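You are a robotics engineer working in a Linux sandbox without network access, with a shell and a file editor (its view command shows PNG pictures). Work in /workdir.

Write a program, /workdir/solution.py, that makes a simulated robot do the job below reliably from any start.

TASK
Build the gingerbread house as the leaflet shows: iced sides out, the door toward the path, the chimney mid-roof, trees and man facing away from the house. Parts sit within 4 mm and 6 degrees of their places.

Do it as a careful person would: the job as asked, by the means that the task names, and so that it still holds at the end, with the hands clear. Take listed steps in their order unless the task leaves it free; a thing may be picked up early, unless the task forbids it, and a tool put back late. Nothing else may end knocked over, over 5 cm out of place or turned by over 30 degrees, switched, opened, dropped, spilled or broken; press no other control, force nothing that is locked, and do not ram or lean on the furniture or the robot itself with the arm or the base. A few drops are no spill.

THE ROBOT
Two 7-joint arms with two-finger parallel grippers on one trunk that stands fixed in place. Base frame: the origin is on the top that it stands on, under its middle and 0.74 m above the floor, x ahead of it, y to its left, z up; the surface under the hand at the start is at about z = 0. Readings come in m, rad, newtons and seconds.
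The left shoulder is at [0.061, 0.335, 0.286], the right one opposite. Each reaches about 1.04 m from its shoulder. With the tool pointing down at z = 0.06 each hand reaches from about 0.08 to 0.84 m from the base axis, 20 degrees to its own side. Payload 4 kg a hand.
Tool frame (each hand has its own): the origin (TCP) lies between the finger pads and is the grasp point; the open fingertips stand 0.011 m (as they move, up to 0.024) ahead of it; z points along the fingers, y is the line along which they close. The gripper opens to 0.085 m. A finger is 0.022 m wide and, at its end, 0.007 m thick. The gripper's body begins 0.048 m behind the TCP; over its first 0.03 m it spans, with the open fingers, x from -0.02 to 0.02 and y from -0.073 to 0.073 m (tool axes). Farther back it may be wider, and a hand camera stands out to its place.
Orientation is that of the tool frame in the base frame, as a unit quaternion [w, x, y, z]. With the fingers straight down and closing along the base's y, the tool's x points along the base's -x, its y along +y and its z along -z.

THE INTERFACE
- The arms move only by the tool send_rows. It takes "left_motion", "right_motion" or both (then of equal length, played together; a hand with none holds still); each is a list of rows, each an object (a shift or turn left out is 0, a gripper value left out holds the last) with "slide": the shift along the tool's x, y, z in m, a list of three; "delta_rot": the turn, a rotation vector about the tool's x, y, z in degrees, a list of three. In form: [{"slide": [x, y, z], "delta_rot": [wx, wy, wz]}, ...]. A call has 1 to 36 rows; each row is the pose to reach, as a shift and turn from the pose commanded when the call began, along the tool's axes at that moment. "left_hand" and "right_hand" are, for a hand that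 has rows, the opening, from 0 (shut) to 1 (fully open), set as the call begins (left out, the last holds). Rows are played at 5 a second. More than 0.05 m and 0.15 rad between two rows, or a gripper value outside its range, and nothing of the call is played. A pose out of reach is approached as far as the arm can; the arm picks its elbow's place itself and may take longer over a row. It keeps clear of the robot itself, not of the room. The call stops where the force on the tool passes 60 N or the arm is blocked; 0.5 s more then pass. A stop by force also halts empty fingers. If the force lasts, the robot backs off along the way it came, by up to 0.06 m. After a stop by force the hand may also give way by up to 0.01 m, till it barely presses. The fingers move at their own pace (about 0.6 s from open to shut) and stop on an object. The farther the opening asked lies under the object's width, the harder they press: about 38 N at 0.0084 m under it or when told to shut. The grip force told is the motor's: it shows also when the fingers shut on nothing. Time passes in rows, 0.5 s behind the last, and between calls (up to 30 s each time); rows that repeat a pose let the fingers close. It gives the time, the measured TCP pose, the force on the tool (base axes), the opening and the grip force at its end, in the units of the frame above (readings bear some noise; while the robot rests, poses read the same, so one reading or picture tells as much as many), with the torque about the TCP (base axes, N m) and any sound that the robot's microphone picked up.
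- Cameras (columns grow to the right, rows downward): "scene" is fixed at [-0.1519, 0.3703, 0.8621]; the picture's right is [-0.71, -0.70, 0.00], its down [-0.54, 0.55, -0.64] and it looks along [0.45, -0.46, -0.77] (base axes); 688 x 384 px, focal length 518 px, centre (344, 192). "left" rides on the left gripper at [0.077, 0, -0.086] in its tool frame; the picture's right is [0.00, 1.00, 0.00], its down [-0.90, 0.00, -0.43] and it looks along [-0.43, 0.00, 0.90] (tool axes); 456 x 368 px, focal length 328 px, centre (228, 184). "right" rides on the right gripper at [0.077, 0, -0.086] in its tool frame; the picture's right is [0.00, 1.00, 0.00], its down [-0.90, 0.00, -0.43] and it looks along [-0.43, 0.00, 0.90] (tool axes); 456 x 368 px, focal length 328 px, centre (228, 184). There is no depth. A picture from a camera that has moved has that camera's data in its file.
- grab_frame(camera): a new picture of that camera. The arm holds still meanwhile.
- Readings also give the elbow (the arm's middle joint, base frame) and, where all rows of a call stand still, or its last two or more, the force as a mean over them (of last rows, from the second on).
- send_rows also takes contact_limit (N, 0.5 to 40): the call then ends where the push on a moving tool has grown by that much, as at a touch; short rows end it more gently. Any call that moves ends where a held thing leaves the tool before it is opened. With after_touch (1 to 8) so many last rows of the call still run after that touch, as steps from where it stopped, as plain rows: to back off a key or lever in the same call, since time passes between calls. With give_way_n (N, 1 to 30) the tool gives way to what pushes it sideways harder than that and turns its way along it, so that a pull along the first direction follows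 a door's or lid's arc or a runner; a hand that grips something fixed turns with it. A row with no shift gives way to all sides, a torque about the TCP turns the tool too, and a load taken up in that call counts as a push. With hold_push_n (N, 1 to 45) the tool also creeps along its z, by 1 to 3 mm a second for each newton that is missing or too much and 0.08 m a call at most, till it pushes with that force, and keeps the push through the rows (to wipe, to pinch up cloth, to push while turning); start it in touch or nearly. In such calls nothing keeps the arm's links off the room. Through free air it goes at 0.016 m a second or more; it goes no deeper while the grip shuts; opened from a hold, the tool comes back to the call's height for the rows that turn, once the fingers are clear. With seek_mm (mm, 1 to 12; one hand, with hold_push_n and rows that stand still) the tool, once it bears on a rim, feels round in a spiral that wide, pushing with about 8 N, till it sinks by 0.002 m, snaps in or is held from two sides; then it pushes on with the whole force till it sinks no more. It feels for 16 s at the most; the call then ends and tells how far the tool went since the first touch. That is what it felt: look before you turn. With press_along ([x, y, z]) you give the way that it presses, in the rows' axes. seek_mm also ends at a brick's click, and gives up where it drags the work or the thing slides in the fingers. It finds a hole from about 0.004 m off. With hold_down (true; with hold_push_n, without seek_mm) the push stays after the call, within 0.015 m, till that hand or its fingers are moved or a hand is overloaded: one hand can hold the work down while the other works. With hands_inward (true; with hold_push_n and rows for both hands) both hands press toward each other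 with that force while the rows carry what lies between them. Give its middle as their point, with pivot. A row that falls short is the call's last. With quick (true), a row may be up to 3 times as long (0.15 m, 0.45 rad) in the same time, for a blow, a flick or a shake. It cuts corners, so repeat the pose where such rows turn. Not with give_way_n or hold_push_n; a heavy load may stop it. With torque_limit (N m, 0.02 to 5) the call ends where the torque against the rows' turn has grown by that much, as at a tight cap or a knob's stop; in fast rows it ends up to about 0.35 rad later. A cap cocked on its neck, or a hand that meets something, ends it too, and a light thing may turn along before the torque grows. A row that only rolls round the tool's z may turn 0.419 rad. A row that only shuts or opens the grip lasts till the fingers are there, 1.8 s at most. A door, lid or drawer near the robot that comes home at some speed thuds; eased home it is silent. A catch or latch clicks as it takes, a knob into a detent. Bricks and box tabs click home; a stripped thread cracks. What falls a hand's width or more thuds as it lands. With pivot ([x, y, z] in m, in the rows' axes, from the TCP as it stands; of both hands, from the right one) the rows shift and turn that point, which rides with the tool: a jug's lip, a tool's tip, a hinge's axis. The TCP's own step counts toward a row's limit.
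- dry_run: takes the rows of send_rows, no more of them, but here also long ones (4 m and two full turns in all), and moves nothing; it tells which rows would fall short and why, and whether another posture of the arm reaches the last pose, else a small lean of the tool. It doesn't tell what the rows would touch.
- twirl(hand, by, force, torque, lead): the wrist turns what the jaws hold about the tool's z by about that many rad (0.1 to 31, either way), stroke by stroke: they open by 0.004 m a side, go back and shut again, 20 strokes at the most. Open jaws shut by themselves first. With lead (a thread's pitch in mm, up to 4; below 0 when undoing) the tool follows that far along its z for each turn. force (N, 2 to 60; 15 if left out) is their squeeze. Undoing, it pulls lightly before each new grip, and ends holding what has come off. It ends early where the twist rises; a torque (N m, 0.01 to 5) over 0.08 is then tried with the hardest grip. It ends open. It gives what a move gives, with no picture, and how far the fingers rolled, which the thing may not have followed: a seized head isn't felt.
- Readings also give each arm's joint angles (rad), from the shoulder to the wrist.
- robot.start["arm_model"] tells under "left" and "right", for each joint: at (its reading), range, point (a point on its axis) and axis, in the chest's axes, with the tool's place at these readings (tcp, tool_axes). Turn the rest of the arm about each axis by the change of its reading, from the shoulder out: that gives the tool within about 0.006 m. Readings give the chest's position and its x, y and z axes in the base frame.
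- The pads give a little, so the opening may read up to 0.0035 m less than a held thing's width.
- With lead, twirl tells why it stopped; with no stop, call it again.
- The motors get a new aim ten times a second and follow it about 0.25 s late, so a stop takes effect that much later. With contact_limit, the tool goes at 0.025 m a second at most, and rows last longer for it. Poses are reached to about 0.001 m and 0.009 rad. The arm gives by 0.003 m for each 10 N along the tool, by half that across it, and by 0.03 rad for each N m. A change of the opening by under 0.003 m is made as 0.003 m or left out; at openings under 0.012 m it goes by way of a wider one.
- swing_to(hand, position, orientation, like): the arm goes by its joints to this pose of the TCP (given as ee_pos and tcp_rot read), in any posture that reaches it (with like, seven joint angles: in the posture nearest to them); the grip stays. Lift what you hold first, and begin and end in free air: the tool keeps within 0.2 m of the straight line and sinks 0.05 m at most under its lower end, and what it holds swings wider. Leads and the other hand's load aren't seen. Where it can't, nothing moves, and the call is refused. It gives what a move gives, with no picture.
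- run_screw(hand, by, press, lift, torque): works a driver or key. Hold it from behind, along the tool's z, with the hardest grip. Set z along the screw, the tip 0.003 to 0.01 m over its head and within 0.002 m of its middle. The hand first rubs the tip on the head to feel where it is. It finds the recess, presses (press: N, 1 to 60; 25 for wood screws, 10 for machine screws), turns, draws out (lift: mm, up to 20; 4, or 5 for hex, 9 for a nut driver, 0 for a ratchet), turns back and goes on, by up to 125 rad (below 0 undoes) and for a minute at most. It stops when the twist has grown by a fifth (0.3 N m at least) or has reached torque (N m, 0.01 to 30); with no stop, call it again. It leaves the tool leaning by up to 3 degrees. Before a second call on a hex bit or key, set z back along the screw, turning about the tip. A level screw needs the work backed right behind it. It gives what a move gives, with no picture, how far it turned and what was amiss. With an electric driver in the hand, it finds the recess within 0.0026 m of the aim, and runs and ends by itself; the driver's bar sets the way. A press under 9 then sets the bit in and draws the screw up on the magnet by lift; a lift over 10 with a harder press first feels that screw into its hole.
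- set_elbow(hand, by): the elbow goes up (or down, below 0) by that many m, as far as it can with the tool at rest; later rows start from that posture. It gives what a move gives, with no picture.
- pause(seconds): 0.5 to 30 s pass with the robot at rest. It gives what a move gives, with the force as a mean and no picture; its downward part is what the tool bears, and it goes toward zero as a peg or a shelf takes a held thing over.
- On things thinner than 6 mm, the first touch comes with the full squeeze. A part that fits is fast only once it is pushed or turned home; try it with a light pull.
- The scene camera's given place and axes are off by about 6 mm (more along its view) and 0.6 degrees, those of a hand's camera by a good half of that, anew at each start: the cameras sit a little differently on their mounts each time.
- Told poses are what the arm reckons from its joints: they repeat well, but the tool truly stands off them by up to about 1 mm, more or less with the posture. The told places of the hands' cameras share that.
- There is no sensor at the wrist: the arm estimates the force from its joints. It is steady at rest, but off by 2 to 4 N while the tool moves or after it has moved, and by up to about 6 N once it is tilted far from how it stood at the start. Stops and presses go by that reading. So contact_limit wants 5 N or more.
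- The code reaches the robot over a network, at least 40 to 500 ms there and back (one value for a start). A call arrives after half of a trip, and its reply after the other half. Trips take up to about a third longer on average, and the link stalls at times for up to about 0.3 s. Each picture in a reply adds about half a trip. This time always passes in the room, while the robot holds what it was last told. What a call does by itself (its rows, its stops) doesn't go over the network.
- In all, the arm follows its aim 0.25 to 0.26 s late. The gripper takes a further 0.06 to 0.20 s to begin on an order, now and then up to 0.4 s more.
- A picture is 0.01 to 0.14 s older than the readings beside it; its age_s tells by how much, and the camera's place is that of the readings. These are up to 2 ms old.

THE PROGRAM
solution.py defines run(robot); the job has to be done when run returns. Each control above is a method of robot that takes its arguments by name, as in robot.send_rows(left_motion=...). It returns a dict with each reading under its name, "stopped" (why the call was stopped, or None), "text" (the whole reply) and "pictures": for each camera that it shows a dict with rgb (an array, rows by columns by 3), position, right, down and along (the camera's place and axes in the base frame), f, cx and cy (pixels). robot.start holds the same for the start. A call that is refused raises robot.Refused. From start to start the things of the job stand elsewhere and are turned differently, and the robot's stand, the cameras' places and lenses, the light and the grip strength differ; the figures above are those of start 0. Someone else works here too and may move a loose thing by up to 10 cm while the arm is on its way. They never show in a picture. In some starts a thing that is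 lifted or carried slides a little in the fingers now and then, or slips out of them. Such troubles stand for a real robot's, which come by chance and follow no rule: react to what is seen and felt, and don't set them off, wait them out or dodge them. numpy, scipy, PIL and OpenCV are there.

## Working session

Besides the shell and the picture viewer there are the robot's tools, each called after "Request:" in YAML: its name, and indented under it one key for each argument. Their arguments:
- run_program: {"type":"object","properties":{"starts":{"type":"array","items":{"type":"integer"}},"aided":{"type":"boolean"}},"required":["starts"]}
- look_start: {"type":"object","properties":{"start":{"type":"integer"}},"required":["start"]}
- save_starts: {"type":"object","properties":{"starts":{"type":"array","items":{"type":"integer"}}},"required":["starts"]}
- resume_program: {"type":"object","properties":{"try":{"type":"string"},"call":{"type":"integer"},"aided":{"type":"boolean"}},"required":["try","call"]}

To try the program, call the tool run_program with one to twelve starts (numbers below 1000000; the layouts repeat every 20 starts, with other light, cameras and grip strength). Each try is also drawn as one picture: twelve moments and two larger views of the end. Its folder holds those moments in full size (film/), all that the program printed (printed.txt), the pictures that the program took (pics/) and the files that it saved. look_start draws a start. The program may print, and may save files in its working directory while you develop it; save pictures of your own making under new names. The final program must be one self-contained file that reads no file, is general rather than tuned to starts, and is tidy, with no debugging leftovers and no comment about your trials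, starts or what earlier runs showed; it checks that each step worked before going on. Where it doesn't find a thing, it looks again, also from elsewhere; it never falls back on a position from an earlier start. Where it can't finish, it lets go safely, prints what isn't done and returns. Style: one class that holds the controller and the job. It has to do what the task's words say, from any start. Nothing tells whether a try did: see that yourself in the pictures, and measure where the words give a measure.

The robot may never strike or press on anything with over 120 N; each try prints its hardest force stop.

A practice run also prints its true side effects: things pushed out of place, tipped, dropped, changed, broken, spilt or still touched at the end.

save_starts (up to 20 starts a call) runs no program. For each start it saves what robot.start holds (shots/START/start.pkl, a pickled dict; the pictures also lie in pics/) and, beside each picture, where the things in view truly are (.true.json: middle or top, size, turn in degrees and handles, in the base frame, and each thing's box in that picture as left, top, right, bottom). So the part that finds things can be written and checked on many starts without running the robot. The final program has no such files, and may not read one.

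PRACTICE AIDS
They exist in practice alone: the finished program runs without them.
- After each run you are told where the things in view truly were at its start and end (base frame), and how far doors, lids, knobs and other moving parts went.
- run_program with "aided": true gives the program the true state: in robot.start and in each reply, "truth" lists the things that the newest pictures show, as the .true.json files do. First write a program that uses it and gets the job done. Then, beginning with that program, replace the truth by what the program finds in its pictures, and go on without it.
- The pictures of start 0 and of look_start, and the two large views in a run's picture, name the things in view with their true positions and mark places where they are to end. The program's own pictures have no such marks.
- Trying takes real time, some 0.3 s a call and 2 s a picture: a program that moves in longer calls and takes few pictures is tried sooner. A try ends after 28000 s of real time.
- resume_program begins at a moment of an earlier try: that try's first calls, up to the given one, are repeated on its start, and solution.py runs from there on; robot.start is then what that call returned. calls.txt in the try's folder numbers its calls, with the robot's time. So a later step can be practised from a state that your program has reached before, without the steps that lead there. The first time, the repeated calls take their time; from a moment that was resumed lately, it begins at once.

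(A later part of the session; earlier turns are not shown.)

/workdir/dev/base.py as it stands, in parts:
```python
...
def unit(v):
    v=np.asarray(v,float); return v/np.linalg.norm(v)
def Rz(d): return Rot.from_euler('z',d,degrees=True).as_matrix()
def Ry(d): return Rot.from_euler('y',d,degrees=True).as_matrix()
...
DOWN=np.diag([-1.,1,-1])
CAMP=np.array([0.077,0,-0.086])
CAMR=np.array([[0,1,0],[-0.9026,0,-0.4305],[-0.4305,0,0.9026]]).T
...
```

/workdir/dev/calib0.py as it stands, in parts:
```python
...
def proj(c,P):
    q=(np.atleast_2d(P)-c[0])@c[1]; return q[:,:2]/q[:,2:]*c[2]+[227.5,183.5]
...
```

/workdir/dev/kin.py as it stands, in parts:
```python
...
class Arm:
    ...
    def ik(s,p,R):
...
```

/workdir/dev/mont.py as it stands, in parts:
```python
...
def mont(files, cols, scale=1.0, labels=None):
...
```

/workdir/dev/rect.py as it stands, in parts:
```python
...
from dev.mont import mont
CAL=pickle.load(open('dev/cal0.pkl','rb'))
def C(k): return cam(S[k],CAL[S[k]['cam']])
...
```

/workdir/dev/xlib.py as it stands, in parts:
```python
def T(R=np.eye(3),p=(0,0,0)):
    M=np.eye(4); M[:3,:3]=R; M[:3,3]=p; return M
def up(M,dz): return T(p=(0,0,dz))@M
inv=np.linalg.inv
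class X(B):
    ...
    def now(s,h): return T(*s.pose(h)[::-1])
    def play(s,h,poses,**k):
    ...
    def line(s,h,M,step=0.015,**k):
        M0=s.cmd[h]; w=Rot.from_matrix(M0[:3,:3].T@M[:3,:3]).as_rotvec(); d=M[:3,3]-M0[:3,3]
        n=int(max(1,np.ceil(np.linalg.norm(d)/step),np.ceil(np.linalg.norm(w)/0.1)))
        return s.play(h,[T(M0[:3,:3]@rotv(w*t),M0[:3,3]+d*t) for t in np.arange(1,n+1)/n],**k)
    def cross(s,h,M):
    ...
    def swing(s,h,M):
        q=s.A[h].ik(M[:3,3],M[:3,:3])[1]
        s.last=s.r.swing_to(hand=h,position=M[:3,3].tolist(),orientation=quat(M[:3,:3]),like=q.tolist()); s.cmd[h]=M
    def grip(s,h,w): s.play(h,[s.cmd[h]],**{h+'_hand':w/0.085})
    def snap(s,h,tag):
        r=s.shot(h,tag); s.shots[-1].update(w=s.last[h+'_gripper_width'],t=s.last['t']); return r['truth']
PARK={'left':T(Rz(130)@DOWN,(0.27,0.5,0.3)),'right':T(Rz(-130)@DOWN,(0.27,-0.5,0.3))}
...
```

View /workdir/view/a.png

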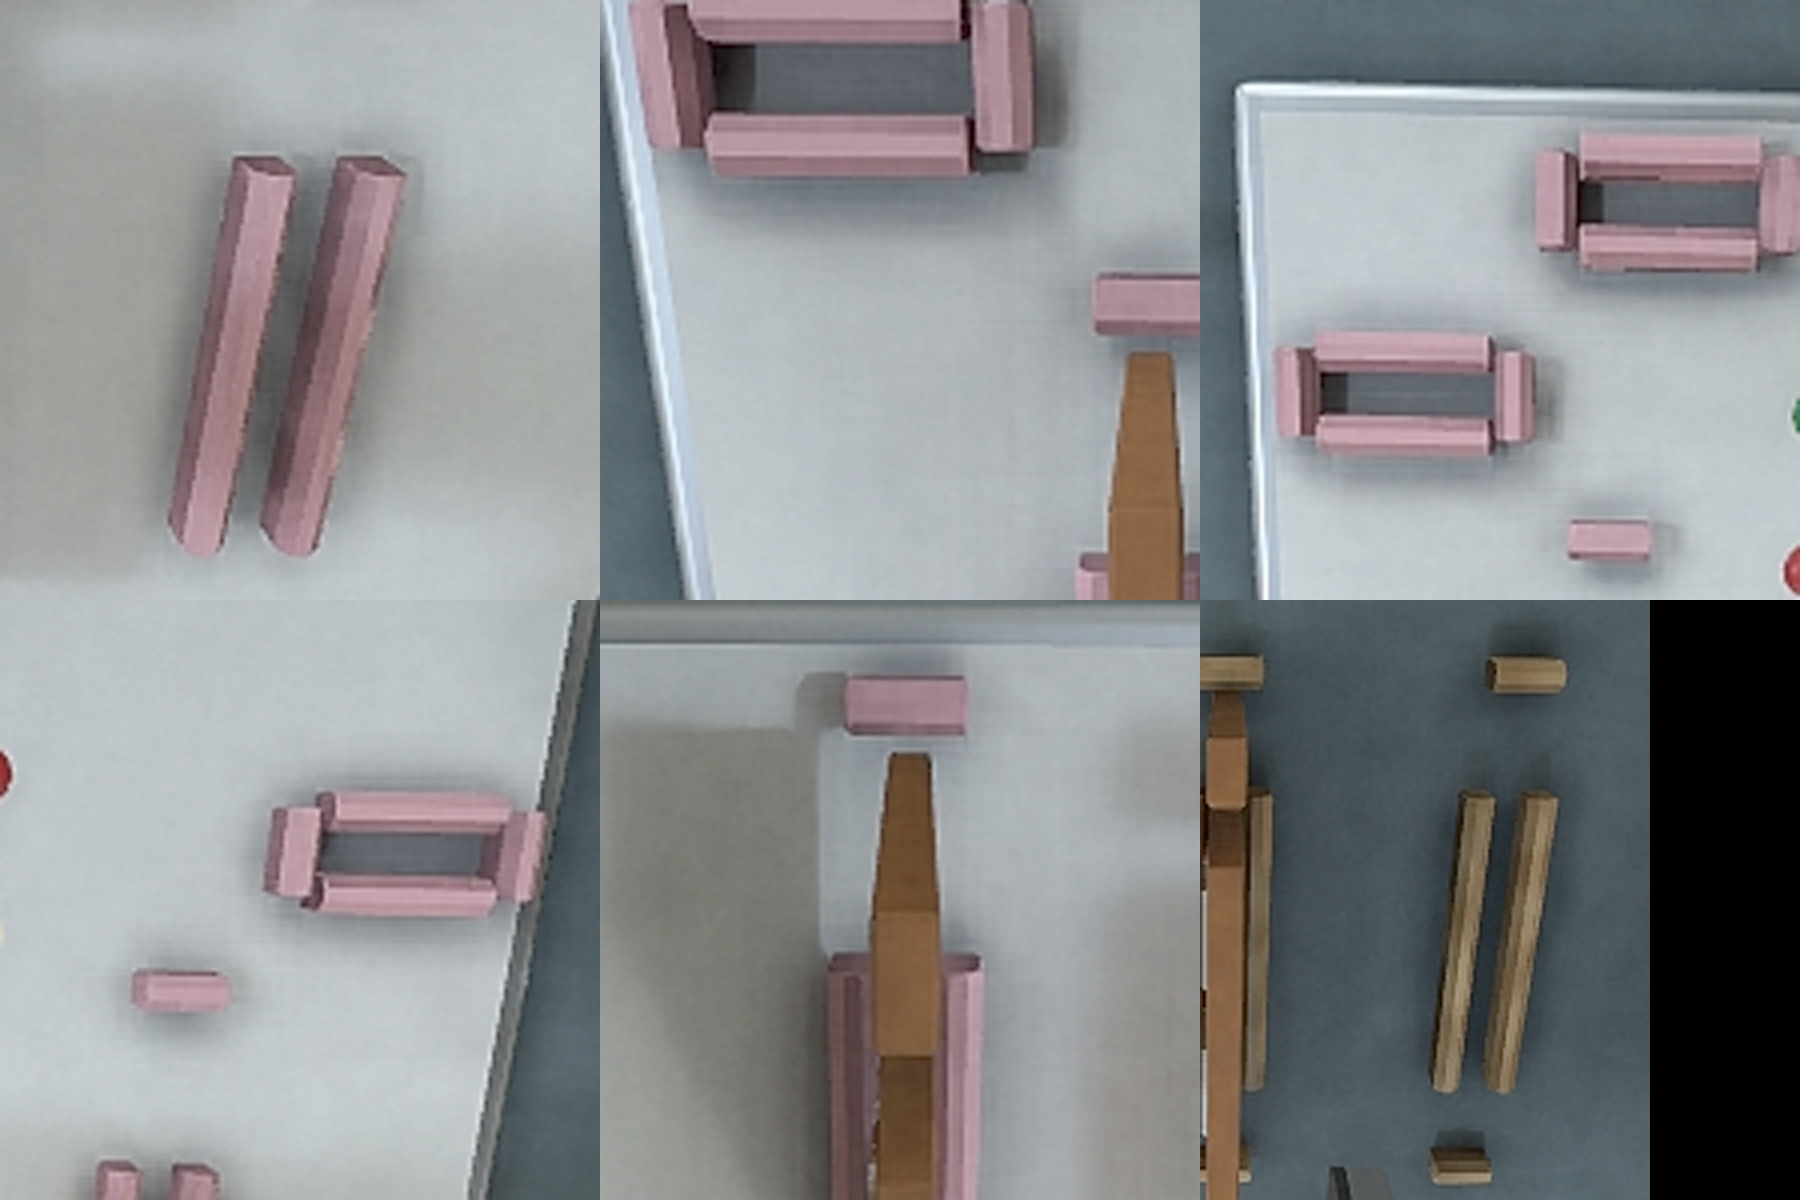

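```bash
cd /workdir; cat dev/calib0.py | head -24; python3 - <<'E'
import pickle,cv2,numpy as np
from dev.mont import mont
S=pickle.load(open('runs/003_start0/shots.pkl','rb'))[8:]+pickle.load(open('runs/004_start0/shots.pkl','rb'))
cv2.imwrite('view/a.png',mont([s['pic']['rgb'][...,::-1].copy() for s in S],6,0.66,[f"{i} {s['tag']}" for i,s in enumerate(S)]))
print(len(S))
E
```

```text
import pickle,cv2,numpy as np
from scipy.optimize import least_squares
from scipy.spatial.transform import Rotation as Rot
S=pickle.load(open('runs/003_start0/shots.pkl','rb'))[8:]+pickle.load(open('runs/004_start0/shots.pkl','rb'))
def cam(s,d=np.zeros(6)):
    p=s['pic']; R=np.array([p['right'],p['down'],p['along']]).T; R=Rot.from_matrix(R).as_matrix()
    return np.array(p['position'])+R@d[:3], R@Rot.from_rotvec(d[3:6]).as_matrix(), p['f']
def proj(c,P):
    q=(np.atleast_2d(P)-c[0])@c[1]; return q[:,:2]/q[:,2:]*c[2]+[227.5,183.5]
def back(c,uv,z):
    d=c[1]@np.r_[(np.array(uv)-[227.5,183.5])/c[2],1]; return c[0]+d*(z-c[0][2])/d[2]
def blobs(rgb):
    h=cv2.cvtColor(cv2.GaussianBlur(rgb,(0,0),0.7),cv2.COLOR_RGB2HSV).astype(int); H,Sa,V=h[...,0],h[...,1],h[...,2]
    out=[]
    for n,m in dict(r=((H<5)|(H>172))&(Sa>140)&(V>60),g=(H>45)&(H<80)&(Sa>70)&(V>40),y=(H>19)&(H<32)&(Sa>130)&(V>80)).items():
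        k,l,st,ce=cv2.connectedComponentsWithStats(m.astype(np.uint8))
        for i in range(1,k):
            x,y,w,hh,a=st[i]
            if 25<a<700 and a>0.6*w*hh and x>1 and y>1 and x+w<455 and 0.55<w/hh<1.8: out.append((n,ce[i],a))
    return out
if __name__=='__main__':
  for s in S[:1]+S[5:6]+S[28:29]:
    c=cam(s); print(s['cam'],s['tag'],np.round(s['pose'][1].T@(c[0]-s['pose'][0]),4),np.round(s['pose'][1].T@c[1],4).tolist())
    for n,uv,a in blobs(s['pic']['rgb']): print(n,uv.round(1),a,back(c,uv,0.022).round(4))
39
```

View /workdir/view/a.png

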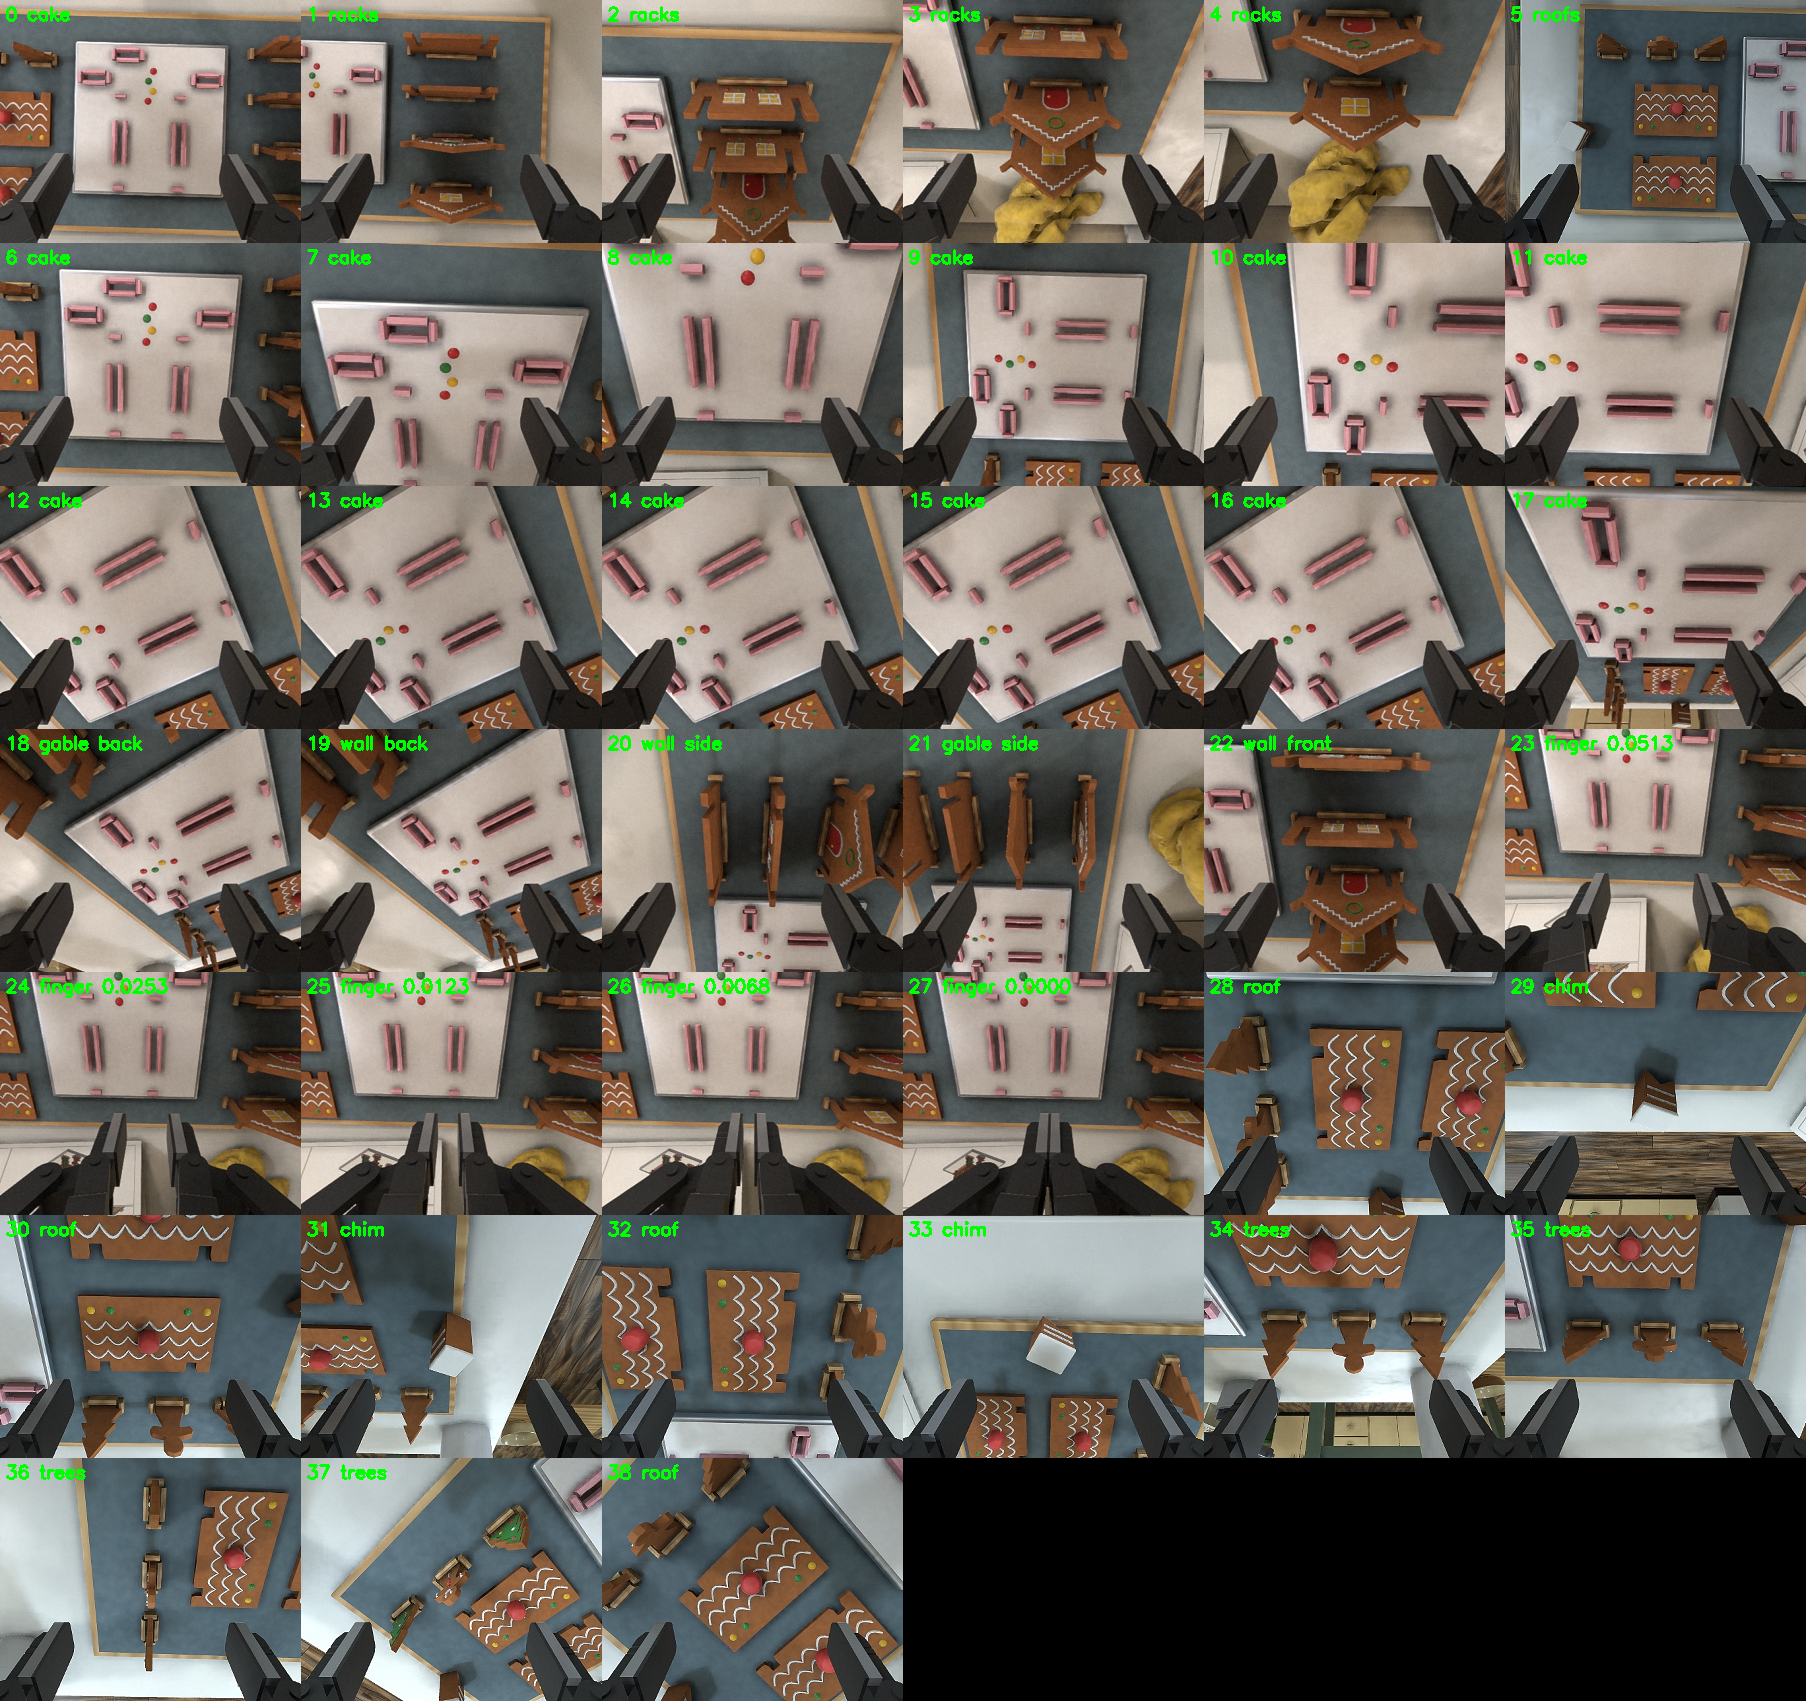

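```bash
cd /workdir; cat > dev/ex13.py <<'E'
    import sys; sys.stdout=open('log.txt','w',buffering=1)
    def aim(tgt,along,dist,upv):
        a=unit(along); r=unit(np.cross(a,upv)); C=np.array([r,np.cross(a,r),a]).T; R=C@CAMR.T
        R=Rot.from_matrix(R).as_matrix()
        return T(R,np.array(tgt)-dist*a-R@CAMP)
    def camera(h,tgt,dist,yaw,tilt):
        R=Rz(yaw)@Ry(tilt)@DOWN; return T(R,np.array(tgt)-dist*R@CAMR[:,2]-R@CAMP)
    b.swing('right',PARK['right'])
    h='left'
    b.swing(h,camera(h,(0.34,0.2,0.02),0.36,90,0)); tr=b.snap(h,'s')
    b.swing(h,camera(h,(0.32,-0.2,0.02),0.36,90,0)); tr2=b.snap(h,'s')
    def get(n,tr=tr): return sorted([t for t in tr if n in t['name']],key=lambda t:t['centre'][0])
    P=[('tree',max(get('tree',tr2),key=lambda t:t['centre'][1]),0.09),('man',get('man',tr2)[0],0.088),('chimney',get('chimney',tr2)[0],0.068),('wall',get('wall')[1],0.088),('door',get('door')[0],0.122),('window',get('window')[0],0.122)]
    for n,t,z in P:
        c=np.array(t['centre']); R=Rz(t['yaw']+180+(90 if n=='chimney' else 0))@DOWN
        if n=='chimney' and b.A[h].ik(c+[0,0,0.04],R)[0]>2: R=Rz(180)@R
        M=T(R,[c[0],c[1],z]); b.swing(h,up(M,0.14)); b.grip(h,0); b.grip(h,0.05 if n=='chimney' else 0.026); b.line(h,M)
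        b.play(h,[M]*3,**{h+'_hand':(27 if n=='chimney' else 4.5)/85}); b.line(h,up(M,0.14))
        Q=T(Rz(90 if n=='chimney' else 180)@DOWN,(0.4,0.12,0.32)); b.cross(h,Q)
        hh=z-0.012
        b.swing('right',aim(Q[:3,3]-[0,0,hh*0.62],(0,1,-0.001),0.19 if hh>0.1 or n=='wall' else 0.165,(0,0,-1))); b.snap('right',n); b.shots[-1]['other']=b.now('left')
        b.swing('right',PARK['right'])
        b.cross(h,up(M,0.14)); b.line(h,up(M,0.02)); b.line(h,M,0.004,contact_limit=6); b.grip(h,0.05 if n=='chimney' else 0.02); b.line(h,up(M,0.14))
E
cat dev/base.py dev/kin.py dev/xlib.py dev/ex13.py > solution.py; python3 -c "import solution"
```

```text
(no output)
```

Request:
run_program:
  starts: [0]
  aided: true

```text
start 0: the program ran to its end; ended at 285 s after 95 calls; force stops 0; side effects: none; picture: runs/015_start0/film.png
truly, at the start (base frame, m): cake board middle [0.309, 0.02, 0.022], turned -91.0 degrees; gingerbread wall middle [0.224, 0.212, 0.044], turned -91.0 degrees; gingerbread wall middle [0.284, 0.21, 0.044], turned -91.0 degrees; gingerbread door gable middle [0.349, 0.214, 0.062], turned -91.0 degrees; gingerbread window gable middle [0.419, 0.212, 0.062], turned -91.0 degrees; gingerbread roof middle [0.309, -0.17, 0.023], turned -91.0 degrees; gingerbread roof middle [0.409, -0.173, 0.023], turned -91.0 degrees; gingerbread chimney middle [0.343, -0.302, 0.033], turned -28.0 degrees; gingerbread tree middle [0.231, -0.124, 0.045], turned -91.0 degrees; gingerbread man middle [0.23, -0.191, 0.042], turned -91.0 degrees; gingerbread tree middle [0.228, -0.258, 0.045], turned -91.0 degrees; leaflet middle [0.598, -0.169, 0.133], turned -88.0 degrees; yellow t-shirt middle [0.624, 0.186, 0.035], its own corners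 (two of the hem, then the upper outer ends) [[0.648, 0.126, 0.001], [0.601, 0.177, 0.001], [0.635, 0.292, 0.001], [0.663, 0.21, 0.001]], the middle of its top edge [0.645, 0.202, 0.077], 17% lying open; parts board middle [0.314, 0.02, 0.011], turned -91.0 degrees
truly, at the end (base frame, m): cake board middle [0.309, 0.02, 0.022], turned -91.0 degrees; gingerbread wall middle [0.224, 0.212, 0.044], turned -91.0 degrees; gingerbread wall middle [0.284, 0.21, 0.044], turned -91.0 degrees; gingerbread door gable middle [0.349, 0.214, 0.062], turned -91.0 degrees; gingerbread window gable middle [0.419, 0.212, 0.062], turned -91.0 degrees; gingerbread roof middle [0.309, -0.17, 0.023], turned -91.0 degrees; gingerbread roof middle [0.409, -0.173, 0.023], turned -91.0 degrees; gingerbread chimney middle [0.343, -0.302, 0.033], turned -28.0 degrees; gingerbread tree middle [0.231, -0.123, 0.045], turned -91.0 degrees; gingerbread man middle [0.23, -0.191, 0.042], turned -91.0 degrees; gingerbread tree middle [0.228, -0.258, 0.045], turned -91.0 degrees; yellow t-shirt middle [0.624, 0.186, 0.035], its own corners (two of the hem, then the upper outer ends) [[0.648, 0.126, 0.001], [0.601, 0.177, 0.001], [0.635, 0.292, 0.001], [0.663, 0.21, 0.001]], the middle of its top edge [0.645, 0.202, 0.077], 17% lying open; parts board middle [0.314, 0.02, 0.011], turned -91.0 degrees
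```

```bash
cd /workdir; cat runs/015_start0/log.txt | cut -c1-200 | grep -v cross; python3 -m dev.show runs/015_start0 "range(2,8)" 3 1.4
```

```text
  STOP 26.5 stopped in row 5 (left hand): the held thing left the tool; the commanded pose is now the measured one [ -0.1   0.  -81.4] [0.3, 0.6, -0.1] [1.182, 0.572, -0.04, 1.614, 0.026, 0.951, 0.36]
  STOP 53.1 stopped in row 5 (left hand): the force on the tool changed by as much as was asked; the commanded pose now lies on the row's line, as far along as the tool got [ 0.2 -0.7 11. ] [0.5, 0.7,
  STOP 147.6 None [-0.1 -0.6  3.4] [-0.1, 1.4, 4.3] [1.168, 1.162, 0.072, 0.641, -0.066, 1.339, -2.204] 0.0288
  STOP 152.0 None [ 0.6  0.6 -4.6] [0.4, -0.9, -0.4] [1.157, 1.134, 0.082, 0.276, -0.073, 1.733, -2.217] 0.0495
  STOP 199.3 stopped in row 6 (left hand): the force on the tool changed by as much as was asked; the commanded pose now lies on the row's line, as far along as the tool got [0.  0.  0.1] [1.0, -0.5, 
  STOP 240.7 stopped in row 5 (left hand): the force on the tool changed by as much as was asked; the commanded pose now lies on the row's line, as far along as the tool got [ 0.6 -0.2  3.8] [-0.2, -0
```

View /workdir/view/a.png

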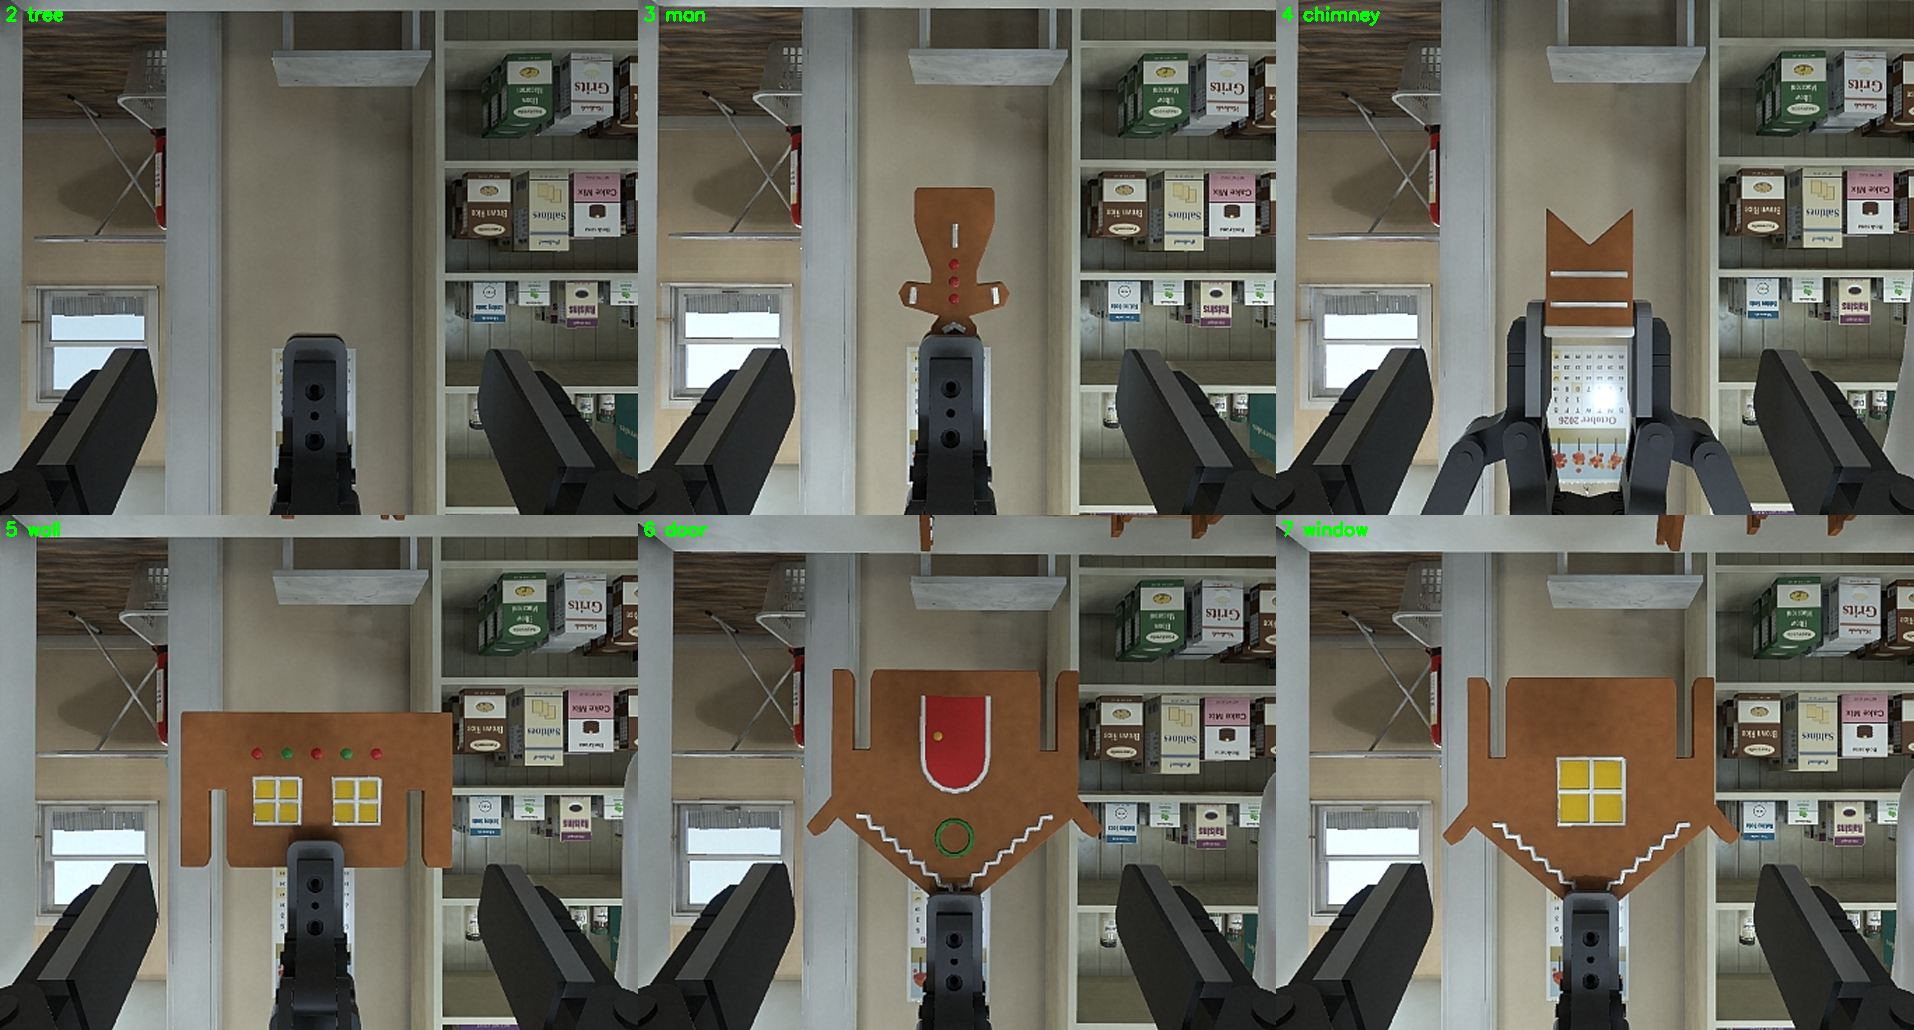

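```bash
cd /workdir; python3 - <<'E'
import pickle,cv2,numpy as np
from scipy.spatial.transform import Rotation as Rot
S=pickle.load(open('runs/015_start0/shots.pkl','rb')); CAL=pickle.load(open('dev/cal0.pkl','rb')); print(CAL)
from dev.calib0 import cam,proj
out=[]
for i,hh,xr,zr,k,dep in ((5,76,(-2,60),(-6,68),9,3),(6,110,(-16,66),(-6,104),8,3),(3,76,(-24,24),(-6,58),10,3),(4,56,(-20,20),(-6,48),10,12),(7,110,(-20,20),(20,70),8,3)):
    s=S[i]; M=s['other']; c=cam(s,CAL['right'])
    a,z=np.meshgrid(np.arange(*xr,1/k),np.arange(zr[1],zr[0],-1/k))
    W=M[:3,3]+np.stack([a,0*a-dep,z-hh],-1)/1000
    uv=proj(c,W.reshape(-1,3)).reshape(a.shape+(2,)).astype('f')
    im=cv2.remap(s['pic']['rgb'][...,::-1].copy(),uv[...,0],uv[...,1],cv2.INTER_CUBIC); o=im.copy()
    for g in range(-100,101,5):
        x=int((g-xr[0])*k); cv2.line(o,(x,0),(x,2000),(255,255,0) if g%10==0 else (120,120,0),1); y=int((zr[1]-g)*k); cv2.line(o,(0,y),(2000,y),(255,255,0) if g%10==0 else (120,120,0),1)
        if g%10==0: cv2.putText(im,str(g),(x+2,12),0,0.45,(0,255,255),1); cv2.putText(im,str(g),(2,y-2),0,0.45,(0,255,255),1)
    out.append(cv2.addWeighted(im,0.65,o,0.35,0))
H=max(o.shape[0] for o in out)
pad=lambda o:np.pad(o,((0,H-o.shape[0]),(0,4),(0,0)))
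cv2.imwrite('view/a.png',np.hstack([pad(o) for o in out[:2]]+[pad(out[4])])); H=640; cv2.imwrite('view/b.png',np.hstack([pad(o) for o in out[2:4]]))
E
```

```text
{'left': array([ 0.00277369,  0.00226404, -0.00413541, -0.00044102, -0.00484702,
       -0.00648163]), 'right': array([ 0.00077944, -0.00328616,  0.00127203,  0.00097409, -0.00223568,
       -0.0034636 ])}
```

View /workdir/view/a.png

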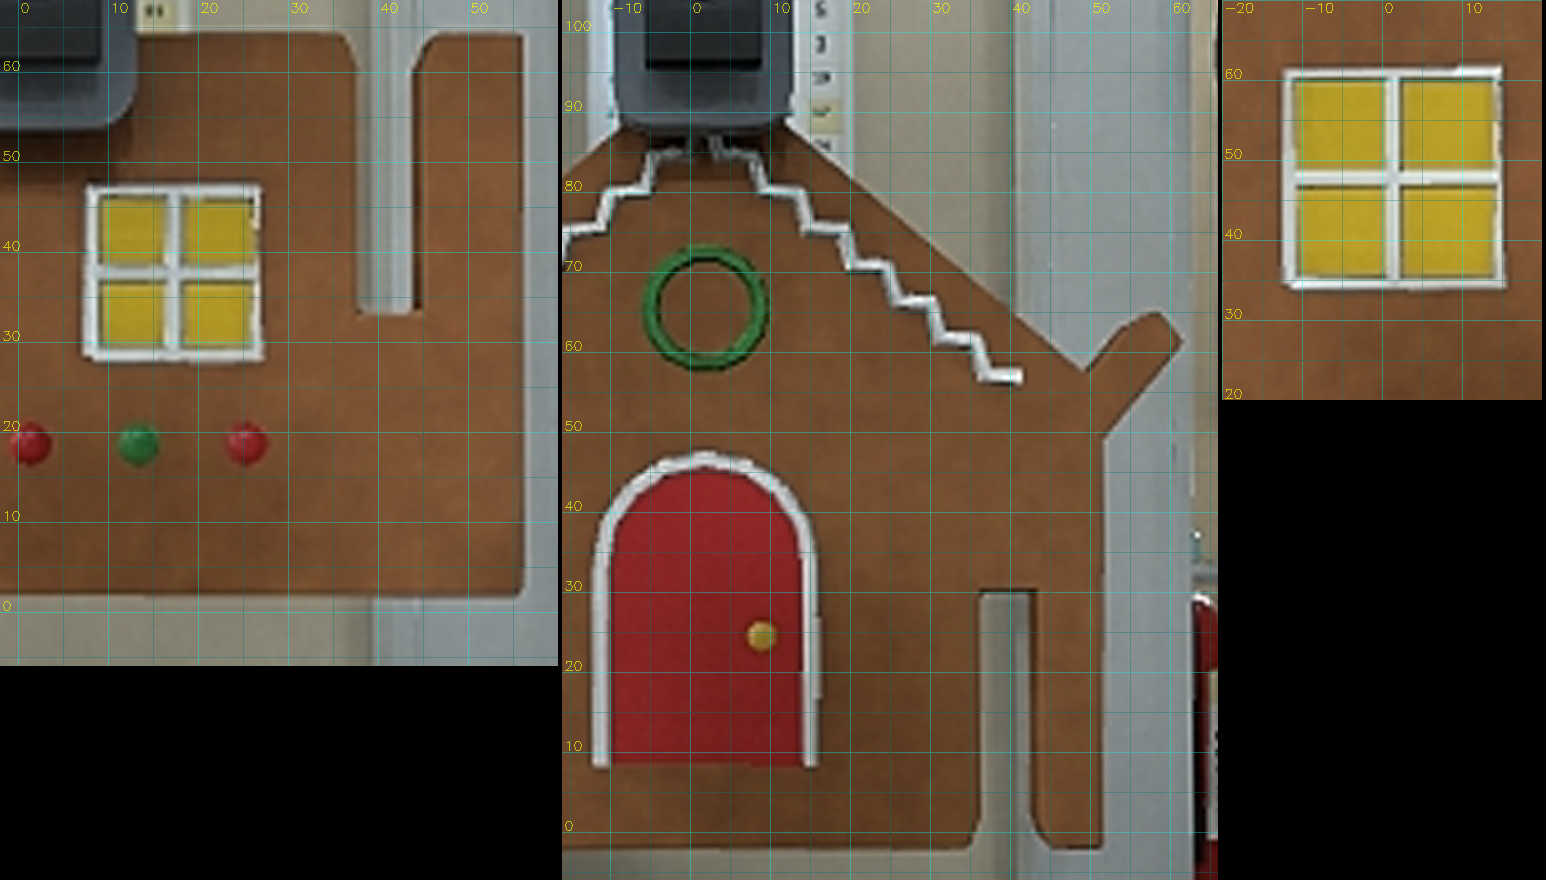

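View /workdir/view/b.png

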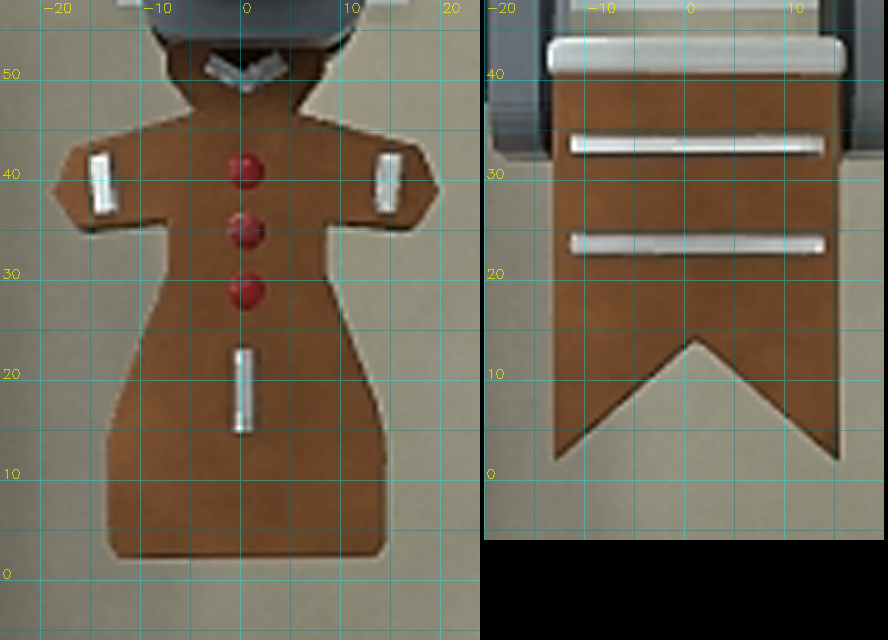

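```bash
cd /workdir; python3 - <<'E'
import pickle,numpy as np,glob
from scipy.spatial.transform import Rotation as Rot
np.set_printoptions(suppress=True,precision=2,linewidth=200)
for d in sorted(glob.glob('runs/010_*'))+['runs/009_start1','runs/009_start3']:
    S=pickle.load(open(d+'/shots.pkl','rb'))
    for h in('left','right'):
        A=[];b=[];W=[]
        for s in S:
            if s['cam']!=h: continue
            p=s['pic']; C=np.array([p['right'],p['down'],p['along']]).T; P,R=s['pose']
            A.append(np.hstack([R,np.eye(3)])); b.append((p['position']-P)*1000); W.append(Rot.from_matrix(R.T@C))
        A=np.vstack(A); b=np.hstack(b); x=np.linalg.lstsq(A,b,rcond=None)[0]; W=Rot.concatenate(W); m=W.mean()
        print(d[-7:],h,len(W),'f',round(p['f'],1),p['cx'],p['cy'],'mount',x[:3],'bias',x[3:],'rms',(A@x-b).reshape(-1,3).std(0),m.as_matrix()[:,2].round(4)*100,(m.inv()*W).as_rotvec(degrees=True).std(0))
print(p.keys(), p['position'],p['right'])
E
```

```text
start22 left 35 f 327.9 228.0 184.0 mount [ 76.83   0.   -86.15] bias [0.83 0.5  0.02] rms [0.18 0.21 0.22] [-43.03  -0.04  90.27] [0.05 0.05 0.04]
start22 right 17 f 327.9 228.0 184.0 mount [ 76.77   0.04 -85.86] bias [0.21 0.47 0.85] rms [0.15 0.22 0.32] [-43.01  -0.01  90.28] [0.05 0.06 0.05]
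start24 left 21 f 327.9 228.0 184.0 mount [ 76.81  -0.01 -85.96] bias [-0.95 -0.22  0.37] rms [0.19 0.23 0.28] [-43.03   0.    90.27] [0.08 0.06 0.11]
start24 right 15 f 327.9 228.0 184.0 mount [ 76.85  -0.09 -86.44] bias [-0.13 -0.67  0.29] rms [0.31 0.26 0.29] [-42.95  -0.02  90.31] [0.07 0.09 0.14]
start25 left 39 f 327.9 228.0 184.0 mount [ 76.8   -0.   -86.12] bias [ 1.19 -0.01  0.22] rms [0.19 0.22 0.29] [-43.    -0.06  90.28] [0.07 0.05 0.04]
start25 right 13 f 327.9 228.0 184.0 mount [ 76.68   0.03 -86.8 ] bias [0.53 0.59 0.04] rms [0.13 0.14 0.11] [-43.01  -0.14  90.28] [0.07 0.05 0.04]
start26 left 31 f 327.9 228.0 184.0 mount [ 76.8    0.02 -85.83] bias [1.12 0.66 0.55] rms [0.19 0.19 0.27] [-43.03  -0.    90.27] [0.05 0.04 0.05]
start26 right 21 f 327.9 228.0 184.0 mount [ 76.74  -0.13 -86.25] bias [0.3  0.71 0.73] rms [0.25 0.2  0.23] [-43.01   0.05  90.28] [0.05 0.04 0.06]
start27 left 31 f 327.9 228.0 184.0 mount [ 76.78   0.1  -86.07] bias [ 0.43 -1.18  0.29] rms [0.21 0.21 0.27] [-42.97  -0.01  90.3 ] [0.05 0.05 0.06]
start27 right 21 f 327.9 228.0 184.0 mount [ 76.82  -0.04 -86.07] bias [ 0.58 -0.37  0.8 ] rms [0.2  0.18 0.18] [-43.03   0.1   90.27] [0.07 0.06 0.06]
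start28 left 31 f 327.9 228.0 184.0 mount [ 76.82  -0.07 -86.1 ] bias [-0.4  -0.81  0.11] rms [0.23 0.16 0.2 ] [-42.97  -0.03  90.3 ] [0.08 0.07 0.06]
start28 right 21 f 327.9 228.0 184.0 mount [ 76.84  -0.05 -85.78] bias [ 0.24 -0.58  0.89] rms [0.18 0.19 0.34] [-43.06  -0.03  90.26] [0.08 0.07 0.05]
start29 left 35 f 327.9 228.0 184.0 mount [ 76.77   0.01 -85.99] bias [1.14 0.   0.27] rms [0.18 0.19 0.32] [-42.99  -0.04  90.29] [0.05 0.07 0.06]
start29 right 17 f 327.9 228.0 184.0 mount [ 76.8    0.05 -86.12] bias [0.48 0.46 0.77] rms [0.19 0.2  0.2 ] [-43.01   0.02  90.28] [0.06 0.04 0.06]
start30 left 31 f 327.9 228.0 184.0 mount [ 76.8   -0.01 -86.4 ] bias [-0.98  0.46 -0.14] rms [0.23 0.16 0.24] [-42.96   0.06  90.3 ] [0.07 0.07 0.06]
start30 right 21 f 327.9 228.0 184.0 mount [ 76.81   0.03 -85.96] bias [-0.55 -0.23  0.72] rms [0.18 0.17 0.21] [-43.05   0.02  90.26] [0.06 0.06 0.05]
_start1 left 43 f 327.9 228.0 184.0 mount [ 76.86  -0.02 -86.13] bias [ 0.4  -1.08  0.16] rms [0.21 0.22 0.29] [-43.05  -0.06  90.26] [0.06 0.06 0.06]
_start1 right 20 f 327.9 228.0 184.0 mount [ 76.82   0.02 -86.34] bias [ 0.63 -0.39  0.47] rms [0.18 0.2  0.38] [-43.01   0.01  90.28] [0.06 0.05 0.04]
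_start3 left 48 f 327.9 228.0 184.0 mount [ 76.8    0.06 -86.25] bias [1.01 0.1  0.03] rms [0.18 0.14 0.21] [-43.04   0.07  90.27] [0.06 0.04 0.05]
_start3 right 15 f 327.9 228.0 184.0 mount [ 76.8   -0.04 -85.48] bias [0.35 0.38 1.17] rms [0.17 0.14 0.25] [-43.02   0.11  90.27] [0.04 0.06 0.03]
dict_keys(['position', 'right', 'down', 'along', 'f', 'cx', 'cy', 'age_s', 'rgb']) [0.44 0.07 0.22] [-0.01 -1.   -0.  ]
```

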